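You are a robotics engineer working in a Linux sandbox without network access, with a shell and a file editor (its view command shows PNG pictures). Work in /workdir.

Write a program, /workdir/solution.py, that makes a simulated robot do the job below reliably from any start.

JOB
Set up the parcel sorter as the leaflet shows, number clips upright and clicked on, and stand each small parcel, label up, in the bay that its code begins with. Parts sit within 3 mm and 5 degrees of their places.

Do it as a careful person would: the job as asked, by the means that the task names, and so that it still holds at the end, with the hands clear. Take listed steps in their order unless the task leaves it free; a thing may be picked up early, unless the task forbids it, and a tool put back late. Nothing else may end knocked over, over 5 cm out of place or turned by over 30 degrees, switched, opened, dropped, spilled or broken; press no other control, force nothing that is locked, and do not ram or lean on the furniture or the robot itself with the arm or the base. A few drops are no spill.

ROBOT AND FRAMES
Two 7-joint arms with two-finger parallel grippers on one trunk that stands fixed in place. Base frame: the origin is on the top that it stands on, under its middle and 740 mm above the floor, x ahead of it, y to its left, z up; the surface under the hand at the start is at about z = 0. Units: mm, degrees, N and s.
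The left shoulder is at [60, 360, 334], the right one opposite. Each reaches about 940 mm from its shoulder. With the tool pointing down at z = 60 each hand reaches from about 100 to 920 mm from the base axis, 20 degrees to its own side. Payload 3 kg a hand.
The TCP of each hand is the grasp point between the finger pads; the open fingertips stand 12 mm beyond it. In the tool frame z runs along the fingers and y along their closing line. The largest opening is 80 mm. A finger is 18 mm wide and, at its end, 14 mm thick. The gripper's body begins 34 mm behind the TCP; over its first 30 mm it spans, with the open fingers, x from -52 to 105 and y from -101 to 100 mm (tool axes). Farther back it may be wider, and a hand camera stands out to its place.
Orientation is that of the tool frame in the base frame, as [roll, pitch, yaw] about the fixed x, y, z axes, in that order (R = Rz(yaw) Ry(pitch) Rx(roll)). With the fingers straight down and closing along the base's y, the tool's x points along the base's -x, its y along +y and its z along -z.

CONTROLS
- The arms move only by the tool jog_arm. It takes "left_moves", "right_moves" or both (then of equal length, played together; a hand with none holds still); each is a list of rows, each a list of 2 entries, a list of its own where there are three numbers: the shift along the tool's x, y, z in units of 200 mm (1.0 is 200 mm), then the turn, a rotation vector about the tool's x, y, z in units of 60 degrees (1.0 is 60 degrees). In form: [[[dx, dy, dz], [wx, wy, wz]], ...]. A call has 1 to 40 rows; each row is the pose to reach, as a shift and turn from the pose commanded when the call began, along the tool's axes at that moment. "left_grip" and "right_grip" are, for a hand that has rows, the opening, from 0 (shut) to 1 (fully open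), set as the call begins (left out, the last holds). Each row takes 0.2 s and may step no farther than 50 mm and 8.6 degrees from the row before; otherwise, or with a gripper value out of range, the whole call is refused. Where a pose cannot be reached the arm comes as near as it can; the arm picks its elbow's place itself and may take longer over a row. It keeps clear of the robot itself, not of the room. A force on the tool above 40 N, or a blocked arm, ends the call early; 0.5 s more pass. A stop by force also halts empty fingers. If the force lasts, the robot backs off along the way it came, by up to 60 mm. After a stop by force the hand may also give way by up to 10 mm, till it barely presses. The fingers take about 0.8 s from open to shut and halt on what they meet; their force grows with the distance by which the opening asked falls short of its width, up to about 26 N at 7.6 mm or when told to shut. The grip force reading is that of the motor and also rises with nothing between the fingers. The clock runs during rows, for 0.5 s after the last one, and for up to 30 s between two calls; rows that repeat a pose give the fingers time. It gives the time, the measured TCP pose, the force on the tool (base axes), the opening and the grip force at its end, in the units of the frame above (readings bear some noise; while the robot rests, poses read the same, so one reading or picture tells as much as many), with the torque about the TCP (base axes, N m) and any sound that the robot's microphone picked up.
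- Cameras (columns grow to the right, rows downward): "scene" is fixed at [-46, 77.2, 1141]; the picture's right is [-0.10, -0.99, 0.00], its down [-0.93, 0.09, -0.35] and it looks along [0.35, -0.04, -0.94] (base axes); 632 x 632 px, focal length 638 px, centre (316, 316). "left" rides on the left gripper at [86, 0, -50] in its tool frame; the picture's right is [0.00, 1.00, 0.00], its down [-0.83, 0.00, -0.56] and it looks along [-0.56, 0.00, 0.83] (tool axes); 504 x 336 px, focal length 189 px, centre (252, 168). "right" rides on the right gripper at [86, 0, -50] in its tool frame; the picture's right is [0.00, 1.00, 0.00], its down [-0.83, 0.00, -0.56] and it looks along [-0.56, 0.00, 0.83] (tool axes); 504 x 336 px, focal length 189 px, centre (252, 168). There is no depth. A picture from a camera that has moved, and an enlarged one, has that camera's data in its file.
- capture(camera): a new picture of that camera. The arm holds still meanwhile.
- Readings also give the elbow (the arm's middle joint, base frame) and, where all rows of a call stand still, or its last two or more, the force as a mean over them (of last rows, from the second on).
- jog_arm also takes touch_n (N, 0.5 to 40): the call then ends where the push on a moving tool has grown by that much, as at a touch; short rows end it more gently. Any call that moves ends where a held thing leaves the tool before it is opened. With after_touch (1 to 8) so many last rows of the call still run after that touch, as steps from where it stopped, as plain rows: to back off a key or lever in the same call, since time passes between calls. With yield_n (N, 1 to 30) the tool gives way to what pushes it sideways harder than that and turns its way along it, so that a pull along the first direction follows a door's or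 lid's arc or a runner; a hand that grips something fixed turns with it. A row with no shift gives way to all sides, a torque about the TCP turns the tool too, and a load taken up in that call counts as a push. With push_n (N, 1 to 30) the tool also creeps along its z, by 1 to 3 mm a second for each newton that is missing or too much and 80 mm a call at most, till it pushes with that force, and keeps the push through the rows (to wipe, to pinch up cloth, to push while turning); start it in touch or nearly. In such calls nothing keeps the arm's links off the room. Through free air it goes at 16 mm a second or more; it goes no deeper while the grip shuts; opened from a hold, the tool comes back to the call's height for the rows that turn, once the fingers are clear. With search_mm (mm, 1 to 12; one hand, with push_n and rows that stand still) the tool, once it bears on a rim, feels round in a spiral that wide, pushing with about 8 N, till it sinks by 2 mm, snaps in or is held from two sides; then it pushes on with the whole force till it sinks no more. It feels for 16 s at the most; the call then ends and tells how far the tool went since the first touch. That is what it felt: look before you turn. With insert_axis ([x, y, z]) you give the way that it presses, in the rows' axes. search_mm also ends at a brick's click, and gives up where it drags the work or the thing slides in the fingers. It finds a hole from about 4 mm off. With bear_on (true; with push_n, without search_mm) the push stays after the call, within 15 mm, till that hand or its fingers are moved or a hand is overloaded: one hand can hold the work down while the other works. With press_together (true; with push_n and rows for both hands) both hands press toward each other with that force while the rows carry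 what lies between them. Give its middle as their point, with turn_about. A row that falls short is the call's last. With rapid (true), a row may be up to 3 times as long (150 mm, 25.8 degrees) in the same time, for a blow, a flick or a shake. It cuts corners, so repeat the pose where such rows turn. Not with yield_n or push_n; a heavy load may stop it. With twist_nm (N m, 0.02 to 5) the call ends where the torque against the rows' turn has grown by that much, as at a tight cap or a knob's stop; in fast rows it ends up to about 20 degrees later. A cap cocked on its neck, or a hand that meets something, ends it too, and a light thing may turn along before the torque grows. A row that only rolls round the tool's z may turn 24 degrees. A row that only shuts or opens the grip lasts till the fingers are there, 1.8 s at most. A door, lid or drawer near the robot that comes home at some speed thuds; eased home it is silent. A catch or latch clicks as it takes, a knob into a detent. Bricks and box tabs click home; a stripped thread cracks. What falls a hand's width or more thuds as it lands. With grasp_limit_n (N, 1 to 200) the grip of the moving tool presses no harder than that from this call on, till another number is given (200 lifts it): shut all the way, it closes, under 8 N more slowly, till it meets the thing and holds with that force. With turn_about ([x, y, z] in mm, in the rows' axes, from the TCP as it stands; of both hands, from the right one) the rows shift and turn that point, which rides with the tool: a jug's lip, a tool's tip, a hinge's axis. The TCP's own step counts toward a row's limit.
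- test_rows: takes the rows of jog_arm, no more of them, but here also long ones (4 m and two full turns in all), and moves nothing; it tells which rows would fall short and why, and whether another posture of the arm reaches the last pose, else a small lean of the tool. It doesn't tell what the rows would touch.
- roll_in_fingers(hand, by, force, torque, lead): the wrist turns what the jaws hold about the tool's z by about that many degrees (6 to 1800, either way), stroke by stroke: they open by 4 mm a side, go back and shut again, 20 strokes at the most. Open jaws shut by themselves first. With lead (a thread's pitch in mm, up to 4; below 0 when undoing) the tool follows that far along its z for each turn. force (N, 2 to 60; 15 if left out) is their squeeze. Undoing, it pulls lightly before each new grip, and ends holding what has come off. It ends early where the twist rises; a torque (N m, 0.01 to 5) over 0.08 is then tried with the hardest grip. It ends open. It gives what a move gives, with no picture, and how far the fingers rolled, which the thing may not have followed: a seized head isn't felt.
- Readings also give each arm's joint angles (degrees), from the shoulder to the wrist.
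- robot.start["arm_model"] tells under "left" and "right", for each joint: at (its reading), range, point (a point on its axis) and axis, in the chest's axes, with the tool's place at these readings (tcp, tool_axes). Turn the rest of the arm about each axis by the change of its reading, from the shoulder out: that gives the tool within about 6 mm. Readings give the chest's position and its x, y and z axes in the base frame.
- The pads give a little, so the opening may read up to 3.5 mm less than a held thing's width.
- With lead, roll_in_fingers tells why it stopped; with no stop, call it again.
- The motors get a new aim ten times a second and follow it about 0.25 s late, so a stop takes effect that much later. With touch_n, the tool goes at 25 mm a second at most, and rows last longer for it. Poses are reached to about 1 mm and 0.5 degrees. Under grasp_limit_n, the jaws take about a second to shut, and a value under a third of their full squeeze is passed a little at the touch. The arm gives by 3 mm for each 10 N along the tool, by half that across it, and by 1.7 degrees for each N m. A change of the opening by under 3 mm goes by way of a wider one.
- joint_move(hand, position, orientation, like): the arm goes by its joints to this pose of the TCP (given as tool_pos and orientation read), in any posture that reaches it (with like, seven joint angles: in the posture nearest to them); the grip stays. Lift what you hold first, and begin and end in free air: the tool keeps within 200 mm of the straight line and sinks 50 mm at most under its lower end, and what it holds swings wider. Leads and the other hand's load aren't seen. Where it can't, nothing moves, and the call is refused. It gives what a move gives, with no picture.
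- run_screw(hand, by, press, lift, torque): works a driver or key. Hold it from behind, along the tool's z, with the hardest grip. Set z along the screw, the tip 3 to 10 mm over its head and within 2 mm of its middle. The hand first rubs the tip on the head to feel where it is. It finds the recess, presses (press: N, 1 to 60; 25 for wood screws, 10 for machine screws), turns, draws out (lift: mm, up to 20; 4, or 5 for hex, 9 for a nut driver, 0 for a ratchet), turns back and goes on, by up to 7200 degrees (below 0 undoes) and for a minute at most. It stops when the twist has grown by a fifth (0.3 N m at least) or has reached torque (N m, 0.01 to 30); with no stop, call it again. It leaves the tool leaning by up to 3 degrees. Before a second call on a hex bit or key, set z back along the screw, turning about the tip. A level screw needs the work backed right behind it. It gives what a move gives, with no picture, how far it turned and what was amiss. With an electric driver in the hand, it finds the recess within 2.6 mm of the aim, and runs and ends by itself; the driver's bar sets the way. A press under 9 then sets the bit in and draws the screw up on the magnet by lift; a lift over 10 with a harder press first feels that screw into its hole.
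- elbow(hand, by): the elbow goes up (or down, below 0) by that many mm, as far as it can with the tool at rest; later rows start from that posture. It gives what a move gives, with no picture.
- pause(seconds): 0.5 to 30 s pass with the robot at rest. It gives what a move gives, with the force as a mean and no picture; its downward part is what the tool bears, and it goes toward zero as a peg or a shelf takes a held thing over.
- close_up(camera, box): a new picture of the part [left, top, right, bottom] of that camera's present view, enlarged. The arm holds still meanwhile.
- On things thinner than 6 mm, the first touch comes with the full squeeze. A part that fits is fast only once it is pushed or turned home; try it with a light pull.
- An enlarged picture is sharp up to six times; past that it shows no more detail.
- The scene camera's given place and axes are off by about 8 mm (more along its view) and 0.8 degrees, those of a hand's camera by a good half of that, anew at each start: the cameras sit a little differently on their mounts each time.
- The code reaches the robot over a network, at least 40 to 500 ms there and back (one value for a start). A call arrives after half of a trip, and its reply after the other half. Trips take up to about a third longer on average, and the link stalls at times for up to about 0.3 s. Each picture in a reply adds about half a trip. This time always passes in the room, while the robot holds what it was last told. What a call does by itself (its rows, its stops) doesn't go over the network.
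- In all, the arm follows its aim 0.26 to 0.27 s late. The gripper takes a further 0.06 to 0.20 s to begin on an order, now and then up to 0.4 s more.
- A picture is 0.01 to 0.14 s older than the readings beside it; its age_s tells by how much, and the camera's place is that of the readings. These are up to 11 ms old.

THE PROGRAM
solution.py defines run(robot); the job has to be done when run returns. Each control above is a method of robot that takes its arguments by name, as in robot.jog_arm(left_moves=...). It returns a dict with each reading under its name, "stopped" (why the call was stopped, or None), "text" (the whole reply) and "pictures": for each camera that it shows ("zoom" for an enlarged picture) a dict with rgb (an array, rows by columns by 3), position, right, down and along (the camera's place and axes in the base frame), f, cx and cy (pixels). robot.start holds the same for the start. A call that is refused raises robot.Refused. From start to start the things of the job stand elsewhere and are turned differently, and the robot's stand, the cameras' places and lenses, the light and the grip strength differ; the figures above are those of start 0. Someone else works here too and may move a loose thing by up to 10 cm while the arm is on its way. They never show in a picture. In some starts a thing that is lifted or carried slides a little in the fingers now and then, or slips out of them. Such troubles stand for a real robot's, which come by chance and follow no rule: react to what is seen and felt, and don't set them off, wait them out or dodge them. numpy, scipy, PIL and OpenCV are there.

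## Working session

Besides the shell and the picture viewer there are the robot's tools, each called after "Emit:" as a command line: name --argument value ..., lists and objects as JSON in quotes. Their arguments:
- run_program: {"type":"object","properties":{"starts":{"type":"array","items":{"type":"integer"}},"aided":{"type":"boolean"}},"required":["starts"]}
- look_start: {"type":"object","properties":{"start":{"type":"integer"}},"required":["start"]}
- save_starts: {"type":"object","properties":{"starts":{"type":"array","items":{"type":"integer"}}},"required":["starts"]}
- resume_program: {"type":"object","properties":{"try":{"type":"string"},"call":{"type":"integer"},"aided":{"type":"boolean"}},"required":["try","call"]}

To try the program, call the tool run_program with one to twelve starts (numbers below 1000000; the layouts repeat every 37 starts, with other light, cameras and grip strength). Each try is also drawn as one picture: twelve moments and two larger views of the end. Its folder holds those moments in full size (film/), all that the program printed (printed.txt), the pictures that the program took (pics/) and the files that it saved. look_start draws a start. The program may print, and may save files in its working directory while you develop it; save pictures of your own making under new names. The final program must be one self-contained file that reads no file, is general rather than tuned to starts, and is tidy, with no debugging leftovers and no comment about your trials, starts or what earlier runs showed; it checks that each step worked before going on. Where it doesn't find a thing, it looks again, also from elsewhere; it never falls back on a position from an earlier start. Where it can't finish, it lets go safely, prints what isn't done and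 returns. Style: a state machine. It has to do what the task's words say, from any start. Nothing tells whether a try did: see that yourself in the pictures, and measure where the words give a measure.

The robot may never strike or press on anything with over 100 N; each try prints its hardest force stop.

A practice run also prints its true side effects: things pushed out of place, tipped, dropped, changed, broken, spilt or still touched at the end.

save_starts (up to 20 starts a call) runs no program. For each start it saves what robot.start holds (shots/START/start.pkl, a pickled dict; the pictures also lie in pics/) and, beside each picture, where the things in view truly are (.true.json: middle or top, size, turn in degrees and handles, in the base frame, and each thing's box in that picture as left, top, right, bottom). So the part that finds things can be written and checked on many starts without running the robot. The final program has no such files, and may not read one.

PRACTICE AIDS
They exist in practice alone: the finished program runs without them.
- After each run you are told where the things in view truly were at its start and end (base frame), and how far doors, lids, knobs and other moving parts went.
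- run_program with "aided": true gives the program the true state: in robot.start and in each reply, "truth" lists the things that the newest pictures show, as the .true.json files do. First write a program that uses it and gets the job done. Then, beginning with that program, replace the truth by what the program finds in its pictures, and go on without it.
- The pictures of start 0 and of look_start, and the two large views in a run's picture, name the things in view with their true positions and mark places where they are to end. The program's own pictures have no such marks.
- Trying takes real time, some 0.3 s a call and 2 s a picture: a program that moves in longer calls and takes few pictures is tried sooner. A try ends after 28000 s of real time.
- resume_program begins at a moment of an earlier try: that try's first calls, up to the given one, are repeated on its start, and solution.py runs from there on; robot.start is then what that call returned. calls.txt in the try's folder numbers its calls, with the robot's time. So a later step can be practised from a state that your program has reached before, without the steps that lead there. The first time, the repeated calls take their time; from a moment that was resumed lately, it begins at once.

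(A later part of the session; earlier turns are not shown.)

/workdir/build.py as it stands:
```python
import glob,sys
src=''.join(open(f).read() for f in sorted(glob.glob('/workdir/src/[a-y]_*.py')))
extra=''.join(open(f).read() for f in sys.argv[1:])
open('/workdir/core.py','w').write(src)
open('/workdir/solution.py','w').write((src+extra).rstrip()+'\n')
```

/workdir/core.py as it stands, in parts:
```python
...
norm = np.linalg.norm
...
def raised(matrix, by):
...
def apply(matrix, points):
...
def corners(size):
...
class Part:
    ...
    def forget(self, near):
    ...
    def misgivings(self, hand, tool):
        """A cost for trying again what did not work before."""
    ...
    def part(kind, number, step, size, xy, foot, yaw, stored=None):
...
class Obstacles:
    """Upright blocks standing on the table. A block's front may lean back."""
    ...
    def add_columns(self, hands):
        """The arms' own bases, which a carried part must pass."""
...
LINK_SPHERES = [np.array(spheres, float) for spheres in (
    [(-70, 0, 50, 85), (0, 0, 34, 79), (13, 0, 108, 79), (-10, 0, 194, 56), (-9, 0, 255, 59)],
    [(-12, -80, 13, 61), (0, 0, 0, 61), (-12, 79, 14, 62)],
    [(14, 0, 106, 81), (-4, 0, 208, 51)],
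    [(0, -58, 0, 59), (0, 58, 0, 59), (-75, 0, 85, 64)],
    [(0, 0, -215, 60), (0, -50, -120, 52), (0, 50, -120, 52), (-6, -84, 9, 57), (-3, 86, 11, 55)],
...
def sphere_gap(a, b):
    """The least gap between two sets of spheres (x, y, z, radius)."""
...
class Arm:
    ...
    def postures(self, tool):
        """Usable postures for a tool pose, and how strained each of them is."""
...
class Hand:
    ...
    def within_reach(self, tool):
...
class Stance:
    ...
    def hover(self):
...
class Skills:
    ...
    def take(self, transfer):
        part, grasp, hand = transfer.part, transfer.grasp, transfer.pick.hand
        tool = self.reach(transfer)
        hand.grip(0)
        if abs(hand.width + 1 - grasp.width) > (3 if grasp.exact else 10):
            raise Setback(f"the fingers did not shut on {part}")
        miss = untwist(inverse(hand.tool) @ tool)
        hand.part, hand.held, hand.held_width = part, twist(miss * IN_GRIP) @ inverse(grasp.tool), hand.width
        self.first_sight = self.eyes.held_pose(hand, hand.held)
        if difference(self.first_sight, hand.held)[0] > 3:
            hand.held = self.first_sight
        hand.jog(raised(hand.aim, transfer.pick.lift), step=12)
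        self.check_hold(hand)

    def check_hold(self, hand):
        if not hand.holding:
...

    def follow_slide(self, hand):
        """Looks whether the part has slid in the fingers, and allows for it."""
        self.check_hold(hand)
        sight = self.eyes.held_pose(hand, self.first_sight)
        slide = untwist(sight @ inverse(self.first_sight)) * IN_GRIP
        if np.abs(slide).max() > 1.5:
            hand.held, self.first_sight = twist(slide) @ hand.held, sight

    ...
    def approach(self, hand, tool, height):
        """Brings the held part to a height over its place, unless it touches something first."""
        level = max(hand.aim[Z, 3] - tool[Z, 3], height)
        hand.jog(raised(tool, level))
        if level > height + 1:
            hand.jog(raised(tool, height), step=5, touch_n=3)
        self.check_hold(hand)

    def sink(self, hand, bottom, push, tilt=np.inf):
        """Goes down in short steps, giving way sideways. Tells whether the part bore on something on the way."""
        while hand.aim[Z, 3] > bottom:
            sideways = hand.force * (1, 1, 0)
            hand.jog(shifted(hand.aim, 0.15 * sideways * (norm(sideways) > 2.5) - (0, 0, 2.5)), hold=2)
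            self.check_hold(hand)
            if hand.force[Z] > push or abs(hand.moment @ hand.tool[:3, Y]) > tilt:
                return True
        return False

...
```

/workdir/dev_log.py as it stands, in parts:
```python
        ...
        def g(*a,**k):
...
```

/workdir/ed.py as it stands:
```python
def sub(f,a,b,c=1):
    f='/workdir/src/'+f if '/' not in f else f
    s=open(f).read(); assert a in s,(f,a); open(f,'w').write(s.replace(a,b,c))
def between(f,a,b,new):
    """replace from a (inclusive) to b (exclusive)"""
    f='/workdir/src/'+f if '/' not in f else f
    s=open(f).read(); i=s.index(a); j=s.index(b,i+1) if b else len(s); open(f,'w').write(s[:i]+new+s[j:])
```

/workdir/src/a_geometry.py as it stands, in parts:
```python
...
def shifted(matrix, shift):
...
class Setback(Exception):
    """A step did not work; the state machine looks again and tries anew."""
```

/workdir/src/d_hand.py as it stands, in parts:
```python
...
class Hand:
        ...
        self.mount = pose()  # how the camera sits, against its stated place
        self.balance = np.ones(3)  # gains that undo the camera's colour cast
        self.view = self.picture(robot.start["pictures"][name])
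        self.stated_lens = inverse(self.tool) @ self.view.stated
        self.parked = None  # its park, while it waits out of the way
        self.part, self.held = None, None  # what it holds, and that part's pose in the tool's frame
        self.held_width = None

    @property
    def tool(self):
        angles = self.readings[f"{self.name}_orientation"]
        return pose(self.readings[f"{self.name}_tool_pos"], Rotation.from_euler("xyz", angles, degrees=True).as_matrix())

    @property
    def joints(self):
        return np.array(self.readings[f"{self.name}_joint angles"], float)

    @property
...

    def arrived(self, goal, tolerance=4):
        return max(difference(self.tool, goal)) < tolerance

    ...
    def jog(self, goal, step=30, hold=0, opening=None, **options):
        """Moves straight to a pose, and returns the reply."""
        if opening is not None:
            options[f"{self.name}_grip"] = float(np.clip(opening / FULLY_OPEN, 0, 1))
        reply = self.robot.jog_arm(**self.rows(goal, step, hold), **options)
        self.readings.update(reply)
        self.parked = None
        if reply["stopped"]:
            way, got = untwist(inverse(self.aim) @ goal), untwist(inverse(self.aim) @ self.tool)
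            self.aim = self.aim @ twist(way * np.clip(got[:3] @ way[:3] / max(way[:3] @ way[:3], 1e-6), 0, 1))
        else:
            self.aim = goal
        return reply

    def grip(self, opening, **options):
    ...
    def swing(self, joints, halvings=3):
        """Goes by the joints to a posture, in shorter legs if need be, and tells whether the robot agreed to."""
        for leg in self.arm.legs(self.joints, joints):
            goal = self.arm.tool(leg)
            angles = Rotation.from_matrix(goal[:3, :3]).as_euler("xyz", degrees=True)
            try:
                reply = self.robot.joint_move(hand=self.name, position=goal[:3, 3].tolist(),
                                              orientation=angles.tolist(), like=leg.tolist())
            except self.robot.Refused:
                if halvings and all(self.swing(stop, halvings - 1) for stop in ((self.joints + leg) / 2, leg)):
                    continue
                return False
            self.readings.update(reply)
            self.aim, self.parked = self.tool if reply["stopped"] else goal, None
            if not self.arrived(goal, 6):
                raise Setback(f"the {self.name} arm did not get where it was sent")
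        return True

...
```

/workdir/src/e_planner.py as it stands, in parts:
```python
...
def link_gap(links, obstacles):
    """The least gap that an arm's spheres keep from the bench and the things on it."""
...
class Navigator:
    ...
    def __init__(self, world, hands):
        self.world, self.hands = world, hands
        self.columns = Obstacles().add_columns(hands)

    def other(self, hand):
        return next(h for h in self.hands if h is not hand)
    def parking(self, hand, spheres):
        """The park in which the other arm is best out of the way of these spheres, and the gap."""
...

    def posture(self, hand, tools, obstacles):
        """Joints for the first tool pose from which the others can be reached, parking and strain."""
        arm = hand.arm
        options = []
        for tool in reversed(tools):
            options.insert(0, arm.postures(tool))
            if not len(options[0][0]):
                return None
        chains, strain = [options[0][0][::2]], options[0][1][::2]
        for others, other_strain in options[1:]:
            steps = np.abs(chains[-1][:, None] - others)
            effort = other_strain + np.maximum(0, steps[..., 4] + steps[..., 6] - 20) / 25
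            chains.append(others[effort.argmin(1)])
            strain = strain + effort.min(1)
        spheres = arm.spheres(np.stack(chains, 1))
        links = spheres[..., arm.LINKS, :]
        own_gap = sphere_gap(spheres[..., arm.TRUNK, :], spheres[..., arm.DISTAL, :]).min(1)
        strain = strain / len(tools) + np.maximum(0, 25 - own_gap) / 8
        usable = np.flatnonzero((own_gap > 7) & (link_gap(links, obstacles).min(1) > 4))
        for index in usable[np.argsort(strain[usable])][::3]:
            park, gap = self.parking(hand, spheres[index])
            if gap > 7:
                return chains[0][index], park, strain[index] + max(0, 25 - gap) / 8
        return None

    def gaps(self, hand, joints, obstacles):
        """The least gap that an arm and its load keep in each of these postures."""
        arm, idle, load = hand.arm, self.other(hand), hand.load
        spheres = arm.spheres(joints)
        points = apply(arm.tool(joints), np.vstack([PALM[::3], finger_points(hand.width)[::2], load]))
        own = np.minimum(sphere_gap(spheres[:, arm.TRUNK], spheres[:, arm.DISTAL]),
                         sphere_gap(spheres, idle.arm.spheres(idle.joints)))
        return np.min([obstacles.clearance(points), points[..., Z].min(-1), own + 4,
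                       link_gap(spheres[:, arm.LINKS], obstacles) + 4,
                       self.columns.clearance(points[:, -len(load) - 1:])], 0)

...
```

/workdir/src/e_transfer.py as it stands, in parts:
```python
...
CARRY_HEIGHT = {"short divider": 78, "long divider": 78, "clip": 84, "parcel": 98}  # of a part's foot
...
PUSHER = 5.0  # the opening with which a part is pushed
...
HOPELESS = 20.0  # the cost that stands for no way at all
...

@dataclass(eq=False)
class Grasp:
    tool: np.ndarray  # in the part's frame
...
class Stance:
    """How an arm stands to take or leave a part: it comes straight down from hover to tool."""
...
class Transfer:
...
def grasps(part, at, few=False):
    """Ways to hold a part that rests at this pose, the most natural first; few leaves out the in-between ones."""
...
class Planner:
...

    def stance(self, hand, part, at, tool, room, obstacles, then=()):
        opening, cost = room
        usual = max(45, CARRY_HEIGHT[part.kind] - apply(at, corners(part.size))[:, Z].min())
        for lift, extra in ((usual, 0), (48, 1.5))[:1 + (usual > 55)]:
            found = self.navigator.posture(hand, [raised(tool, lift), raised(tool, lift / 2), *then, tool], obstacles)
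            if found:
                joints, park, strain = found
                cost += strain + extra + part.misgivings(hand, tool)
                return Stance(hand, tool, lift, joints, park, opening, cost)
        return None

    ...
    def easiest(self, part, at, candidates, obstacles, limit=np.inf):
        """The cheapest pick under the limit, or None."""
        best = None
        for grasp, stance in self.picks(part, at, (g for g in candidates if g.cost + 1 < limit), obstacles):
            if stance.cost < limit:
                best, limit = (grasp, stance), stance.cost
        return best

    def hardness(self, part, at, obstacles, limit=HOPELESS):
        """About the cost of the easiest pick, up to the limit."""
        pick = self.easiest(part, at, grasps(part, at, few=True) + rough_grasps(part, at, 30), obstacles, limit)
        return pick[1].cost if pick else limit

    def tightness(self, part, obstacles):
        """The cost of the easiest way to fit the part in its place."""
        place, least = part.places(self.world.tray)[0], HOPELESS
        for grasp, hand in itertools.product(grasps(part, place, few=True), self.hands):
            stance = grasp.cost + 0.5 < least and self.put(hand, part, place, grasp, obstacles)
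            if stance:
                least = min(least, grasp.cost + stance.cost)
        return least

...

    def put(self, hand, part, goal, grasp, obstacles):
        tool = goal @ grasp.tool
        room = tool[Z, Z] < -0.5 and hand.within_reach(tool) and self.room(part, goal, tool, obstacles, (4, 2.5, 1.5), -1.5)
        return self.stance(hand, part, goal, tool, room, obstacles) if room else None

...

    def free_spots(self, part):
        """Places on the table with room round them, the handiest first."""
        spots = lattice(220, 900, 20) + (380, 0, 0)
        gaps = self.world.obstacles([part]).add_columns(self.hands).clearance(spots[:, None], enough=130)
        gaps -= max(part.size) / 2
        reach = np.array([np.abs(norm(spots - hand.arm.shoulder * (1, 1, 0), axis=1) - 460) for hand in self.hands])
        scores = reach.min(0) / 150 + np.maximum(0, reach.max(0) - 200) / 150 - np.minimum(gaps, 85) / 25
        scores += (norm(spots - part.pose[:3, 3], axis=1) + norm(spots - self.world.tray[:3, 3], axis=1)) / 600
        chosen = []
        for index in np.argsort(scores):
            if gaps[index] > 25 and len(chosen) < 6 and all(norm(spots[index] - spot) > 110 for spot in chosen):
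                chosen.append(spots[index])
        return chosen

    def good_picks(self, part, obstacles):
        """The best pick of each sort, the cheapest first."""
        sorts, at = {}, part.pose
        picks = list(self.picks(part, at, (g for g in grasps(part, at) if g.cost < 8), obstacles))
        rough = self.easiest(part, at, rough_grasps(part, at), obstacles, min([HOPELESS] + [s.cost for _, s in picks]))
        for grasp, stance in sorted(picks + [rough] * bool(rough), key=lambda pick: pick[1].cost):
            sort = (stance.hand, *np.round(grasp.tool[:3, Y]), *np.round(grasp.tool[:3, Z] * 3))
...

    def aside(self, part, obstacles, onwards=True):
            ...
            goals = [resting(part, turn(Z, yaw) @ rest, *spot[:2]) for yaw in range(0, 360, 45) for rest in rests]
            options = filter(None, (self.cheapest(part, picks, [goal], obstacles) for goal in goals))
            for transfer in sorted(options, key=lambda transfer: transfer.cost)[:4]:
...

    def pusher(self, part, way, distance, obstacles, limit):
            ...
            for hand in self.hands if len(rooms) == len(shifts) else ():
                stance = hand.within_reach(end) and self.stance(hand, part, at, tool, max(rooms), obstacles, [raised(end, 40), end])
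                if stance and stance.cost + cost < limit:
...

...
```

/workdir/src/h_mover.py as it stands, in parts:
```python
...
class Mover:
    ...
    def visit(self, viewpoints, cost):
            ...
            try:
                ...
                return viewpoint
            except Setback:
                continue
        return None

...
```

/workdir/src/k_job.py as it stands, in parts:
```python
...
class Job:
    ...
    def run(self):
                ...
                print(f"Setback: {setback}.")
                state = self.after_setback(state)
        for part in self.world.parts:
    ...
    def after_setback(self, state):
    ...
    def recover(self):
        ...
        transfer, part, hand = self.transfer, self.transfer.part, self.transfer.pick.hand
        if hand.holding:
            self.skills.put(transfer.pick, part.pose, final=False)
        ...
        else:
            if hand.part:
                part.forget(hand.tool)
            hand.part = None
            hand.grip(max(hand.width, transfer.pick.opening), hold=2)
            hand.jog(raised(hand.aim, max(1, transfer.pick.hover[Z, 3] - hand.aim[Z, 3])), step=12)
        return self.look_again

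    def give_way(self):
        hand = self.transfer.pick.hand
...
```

View /workdir/v/a.png

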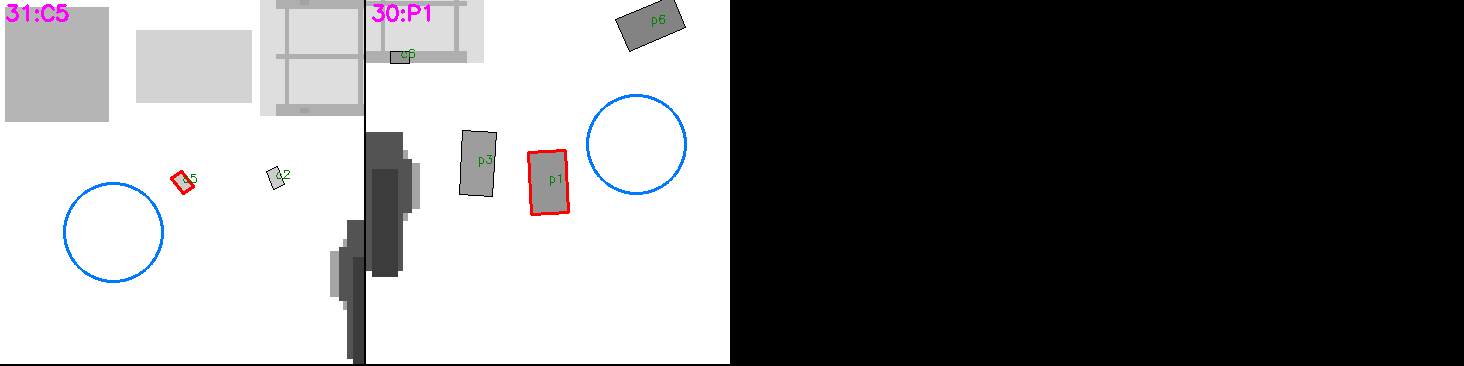

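```bash
cd /workdir; python - <<'E'
from ed import *
f='e_planner.py'
between(f,"    def posture(","    def gaps(",'''    def posture(self, hand, tools, obstacles, limit=np.inf):
        """Joints for the first tool pose from which the others can be reached, parking, and a strain under the limit."""
        arm, options = hand.arm, []
        balls = LINK_SPHERES[-1]
        gripper = np.c_[apply(np.array(tools), balls[:, :3]).reshape(-1, 3), np.tile(balls[:, 3], len(tools))]
        if sphere_gap(gripper, self.feet) < LEAST_GAP:
            return None
        for tool in reversed(tools):
            options.insert(0, arm.postures(tool))
            if sum(strain.min(initial=np.inf) for _, strain in options) >= limit * len(tools):
                return None
        chains, strain = [options[0][0][::2]], options[0][1][::2]
        for others, other_strain in options[1:]:
            steps = np.abs(chains[-1][:, None, [4, 6]] - others[:, [4, 6]]).sum(-1)
            effort = other_strain + np.maximum(0, steps - 20) / 25
            chains.append(others[effort.argmin(1)])
            strain = strain + effort.min(1)
        chains, strain, best = np.stack(chains, 1), strain / len(tools), None
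        for batch in np.split(np.argsort(strain), (1, 10)):
            batch = batch[strain[batch] < limit]
            if not len(batch):
                break
            spheres = arm.spheres(chains[batch])
            own_gap = sphere_gap(spheres[..., arm.TRUNK, :], spheres[..., arm.DISTAL, :]).min(1)
            costs = strain[batch] + np.maximum(0, 25 - own_gap) / 8
            usable = np.flatnonzero((own_gap > LEAST_GAP) & (link_gap(spheres[..., arm.LINKS, :], obstacles).min(1) > 4))
            for index in usable[np.argsort(costs[usable])][::3]:
                if costs[index] < limit:
                    park, gap = self.parking(hand, spheres[index])
                    cost = costs[index] + max(0, 25 - gap) / 8
                    if gap > LEAST_GAP and cost < limit:
                        best, limit = (chains[batch[index], 0], park, cost), cost - 0.5
        return best

''')
sub(f,"        self.columns = Obstacles().add_columns(hands)\n","        self.columns = Obstacles().add_columns(hands)\n        self.feet = np.vstack([LINK_SPHERES[0] + (*hand.arm.shoulder[:2], 0, 0) for hand in hands])\n")
sub(f,"@dataclass(eq=False)\nclass Viewpoint","LEAST_GAP = 7.0  # between the spheres of links where an arm stands\n\n\n@dataclass(eq=False)\nclass Viewpoint")
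f='e_transfer.py'
between(f,"    def stance(","    def hardness(",'''    def stance(self, hand, part, at, tool, room, obstacles, limit, then=()):
        """How an arm can stand for a tool pose at a cost under the limit, or None."""
        opening, cost = room[0], room[1] + part.misgivings(hand, tool)
        usual = max(45, CARRY_HEIGHT[part.kind] - apply(at, corners(part.size))[:, Z].min())
        for lift, extra in ((usual, 0), (48, 1.5))[:1 + (usual > 55)]:
            tools = [raised(tool, lift), raised(tool, lift / 2), *then, tool]
            found = cost + extra < limit and self.navigator.posture(hand, tools, obstacles, limit - cost - extra)
            if found:
                joints, park, strain = found
                return Stance(hand, tool, lift, joints, park, opening, cost + extra + strain)
        return None

    def picks(self, part, at, grasp, obstacles, limit):
        """The stances, of either hand and under the limit, for taking a part with a grasp."""
        tool = at @ grasp.tip @ grasp.tool
        able = [hand for hand in self.hands if hand.within_reach(tool)]
        room = able and self.room(part, at, tool, obstacles)
        for hand in able if room else ():
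            cost = room[1] + grasp.cost + 0.4 * (hand.parked is not None)
            stance = self.stance(hand, part, at, tool, (room[0], cost), obstacles, limit)
            if stance:
                yield stance

    def easiest(self, part, at, candidates, obstacles, limit):
        """The cheapest grasp and stance under the limit, or None."""
        best = None
        for grasp in candidates:
            for stance in self.picks(part, at, grasp, obstacles, limit) if grasp.cost + 1 < limit else ():
                if stance.cost < limit:
                    best, limit = (grasp, stance), stance.cost
        return best

''')
sub(f,"self.put(hand, part, place, grasp, obstacles)","self.put(hand, part, place, grasp, obstacles, least - grasp.cost)")
between(f,"    def put(","    def free_spots(",'''    def put(self, hand, part, goal, grasp, obstacles, limit):
        tool = goal @ grasp.tool
        room = tool[Z, Z] < -0.5 and hand.within_reach(tool) and self.room(part, goal, tool, obstacles, (4, 2.5, 1.5), -1.5)
        return self.stance(hand, part, goal, tool, room, obstacles, limit) if room else None

    def cheapest(self, part, picks, goals, obstacles, limit):
        """The best transfer under the limit from one of the picks to one of the goals, or None."""
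        best = None
        for (grasp, pick), goal in itertools.product(picks, goals):
            put = pick.cost < limit and self.put(pick.hand, part, goal, grasp, obstacles, limit - pick.cost)
            cost = pick.cost + put.cost + norm(put.joints - pick.joints) / 200 if put else np.inf
            if cost < limit:
                best, limit = Transfer(part, grasp, pick, goal, put, cost), cost
        return best

    def direct(self, part, at, obstacles, limit=HOPELESS):
        """The best way to fit an upright part with a single grasp, or None."""
        best, places = None, part.places(self.world.tray)
        for grasp in grasps(part, at):
            if grasp.cost + 2.5 > limit:
                break
            picks = [(grasp, stance) for stance in self.picks(part, at, grasp, obstacles, limit)]
            transfer = self.cheapest(part, picks, places, obstacles, limit)
            if transfer:
                best, limit = replace(transfer, final=True), transfer.cost
        return best

''')
sub(f,"picks = list(self.picks(part, at, (g for g in grasps(part, at) if g.cost < 8), obstacles))","""picks = [(grasp, stance) for grasp in grasps(part, at) if grasp.cost < 8
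                 for stance in self.picks(part, at, grasp, obstacles, HOPELESS)]""")
sub(f,"self.cheapest(part, picks, [goal], obstacles) for goal in goals","self.cheapest(part, picks, [goal], obstacles, least) for goal in goals")
between(f,"                stance = hand.within_reach(end) and","        return best",'''                stance = hand.within_reach(end) and self.stance(hand, part, at, tool, (PUSHER, max(rooms)[1] + cost),
                                                                obstacles, limit, [raised(end, 40), end])
                if stance:
                    best, limit = stance, stance.cost
''')
E
python build.py dev_log.py; (nohup python sim.py > sim3.txt 2>&1 &); sleep 420; cat sim3.txt | cut -c1-330
```

```text
0 [20s] C4(538,347) l7+2; P5(145,-34)>(520,-260) r4+0; P6(192,-350)push>(195,-240) r9+9
1 [20s] P5(127,39)>(500,-260) r4+0
2 [18s] P6(275,-346)>(580,340) l2+0; P4(115,-50)>(480,260) l3+1
3 [13s] C3(664,396)>(500,400) l9+1
4 [7s] L0(465,55) r3+0 g26; C4(562,335) l5+3
5 [131s] C5(427,-366)~>(460,-40) r5+0; P3(86,-563) r9+2; P4(397,-683)>(520,-20) r0+0; P5(326,-575)>(520,-20) r2+0; P5(520,-20) l1+8; P6(30,-705) r7+3
6 [64s] L0(465,55) r3+0 g12; C3(414,112)~>(460,-100) l8+2 g12; P1(221,-458)push>(301,-382) r5+5; P3(212,-238)push>(239,-215) l4+4; P6(56,-172)push>(150,-115) r16+16
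7 [21s] C3(422,81)~>(460,160) r6+2; P3(190,-271)push>(135,-175) l9+9
8 [28s] L0(465,105) r4+0 g12; P4(266,-239) l4+5; P6(203,-338)push>(254,-435) l6+6
9 [40s] C3(141,245)~>(500,-280) r13+0; P5(314,-237) l3+6; P6(181,-264)push>(136,-163) l5+5
10 [19s] C3(430,153)~>(460,160) l5+1 g12; C3(460,160) r5+0 g12; P5(148,-183)>(520,-240) l6+0
11 [21s] L0(465,55) r3+0 g12; P6(215,-432)push>(282,-412) r8+8
12 [35s] C3(87,199) r8+1; C5(416,236)~>(500,480) l6+0; P3(107,-131)>(520,-280) l4+1
13 [46s] C4(412,-156)~>(520,280) r9+1; P3(152,-567) r5+4; P4(243,-420)push>(352,-434) r6+6; P5(408,-577) r3+6; P6(534,-444) r3+5
14 [44s] L0(465,105) r3+0 g12; C4(457,491) l0+10; P1(210,-387)>(340,-380) l5+1; P6(97,-233)push>(195,-282) r10+10; P6(195,-282) l8+2
15 [14s] L0(465,-44) r3+0 g26; P1(236,-496) r8+1
16 [39s] L0(467,6) r3+0 g26; C4(588,311) l8+2; C6(420,119)~>(520,360) l6+0; P6(217,-371)push>(256,-475) l6+6
17 [44s] C4(414,243)~>(520,-280) l8+0; P5(204,-270)>(440,-180) l3+0
18 [44s] C1(76,63) r8+1; C5(429,-195)~>(480,140) r5+0; P3(519,-534) r1+8; P4(195,-470)>(520,100) r9+0; P5(402,-528)>(520,100) r0+0; P6(207,-596)>(520,100) r4+0
19 [16s] L0(466,56) r3+0 g12; C4(462,266) r5+1 g12
20 [41s] C6(496,-239)~>(480,120) r4+0; P3(189,-499) r8+3; P5(340,-505)>(520,140) r2+0; P6(187,-687)>(520,140) r1+0
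```

```bash
cd /workdir; python - <<'E'
from ed import *
sub('a_geometry.py','''tries anew."""
''','''tries anew."""


class Slip(Setback):
    """A part has fallen out of the fingers."""
''')
f='d_hand.py'
between(f,"    @property\n    def holding","    def arrived",'''    def check_hold(self):
        part = self.part
        if part and self.width < min(self.held_width, min(part.size)) - 2.5:
            part.forget(self.tool)
            self.part = None
            raise Slip(f"{part} slipped out of the fingers")

''')
sub(f,'''            self.aim = goal
        return reply''','''            self.aim = goal
        self.check_hold()
        return reply''')
sub(f,'''            if not self.arrived(goal, 6):''','''            self.check_hold()
            if not self.arrived(goal, 6):''')
f='j_skills.py'
between(f,"        self.check_hold(hand)\n\n    def check_hold","    def follow_slide","\n")
sub(f,"        self.check_hold(hand)\n        sight","        sight")
sub(f,"touch_n=3)\n        self.check_hold(hand)\n","touch_n=3)\n")
sub(f,'''            hand.jog(shifted(hand.aim, 0.15 * sideways * (norm(sideways) > 2.5) - (0, 0, 2.5)), hold=2)
            self.check_hold(hand)
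''','''            if hand.jog(shifted(hand.aim, 0.15 * sideways * (norm(sideways) > 2.5) - (0, 0, 2.5)), hold=2)["stopped"]:
                raise Setback(f"the {hand.name} arm does not move smoothly here")
''')
f='k_job.py'
sub(f,"state = self.after_setback(state)","state = self.after_slip if isinstance(setback, Slip) else self.after_setback(state)")
between(f,"        if hand.holding:","        return self.look_again",'''        if hand.part:
            self.skills.put(transfer.pick, part.pose, final=False)
            if part.is_divider:
                part.forget(part.pose)
        else:
            hand.grip(max(hand.width, transfer.pick.opening), hold=2)
            hand.jog(raised(hand.aim, max(1, transfer.pick.hover[Z, 3] - hand.aim[Z, 3])), step=12)
''')
sub(f,"    def give_way(self):",'''    def after_slip(self):
        hand = self.transfer.pick.hand
        hand.jog(raised(hand.aim, max(1, 130 - hand.aim[Z, 3])), step=12)
        return self.look_again

    def give_way(self):''')
sub('h_mover.py',"            except Setback:\n                continue","            except Setback:\n                continue")
E
grep -n "holding" src/*.py; python build.py dev_log.py; sleep 200; tail -16 sim3.txt | cut -c1-330
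```

```text
12 [35s] C3(87,199) r8+1; C5(416,236)~>(500,480) l6+0; P3(107,-131)>(520,-280) l4+1
13 [46s] C4(412,-156)~>(520,280) r9+1; P3(152,-567) r5+4; P4(243,-420)push>(352,-434) r6+6; P5(408,-577) r3+6; P6(534,-444) r3+5
14 [44s] L0(465,105) r3+0 g12; C4(457,491) l0+10; P1(210,-387)>(340,-380) l5+1; P6(97,-233)push>(195,-282) r10+10; P6(195,-282) l8+2
15 [14s] L0(465,-44) r3+0 g26; P1(236,-496) r8+1
16 [39s] L0(467,6) r3+0 g26; C4(588,311) l8+2; C6(420,119)~>(520,360) l6+0; P6(217,-371)push>(256,-475) l6+6
17 [44s] C4(414,243)~>(520,-280) l8+0; P5(204,-270)>(440,-180) l3+0
18 [44s] C1(76,63) r8+1; C5(429,-195)~>(480,140) r5+0; P3(519,-534) r1+8; P4(195,-470)>(520,100) r9+0; P5(402,-528)>(520,100) r0+0; P6(207,-596)>(520,100) r4+0
19 [16s] L0(466,56) r3+0 g12; C4(462,266) r5+1 g12
20 [41s] C6(496,-239)~>(480,120) r4+0; P3(189,-499) r8+3; P5(340,-505)>(520,140) r2+0; P6(187,-687)>(520,140) r1+0
21 [280s] L0(465,-444) r6+3; C5(508,-205) r7+4; P4(526,-691)>(520,-80) r0+0; P5(59,-619)push>(166,-645) r3+3; P5(166,-645) r4+14
22 [75s] C3(364,-265) l9+0; C5(575,52)~>(440,100) l10+1; P3(271,-579)>(480,160) r3+0; P4(169,-483)>(460,160) r7+1; P5(523,-490)>(460,140) r4+0 g26; P6(33,-547) r9+5
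23 [17s] P6(195,-288)push>(156,-185) l4+4
24 [26s] P5(92,-195)push>(137,-142) l10+10; P6(225,-448) r9+0
25 [62s] C3(416,-253) r9+0; C4(431,-351)>(480,120) r2+0; C6(484,-35) r5+3; P4(581,-579)>(520,100) r0+0; P5(366,-605)>(440,-60) r0+0
26 [18s] C4(369,108)~>(420,-60) l7+0; P3(101,71) r7+2
27 [25s] P3(52,-172)push>(98,-72) l9+9; P6(209,-426) r8+0
```

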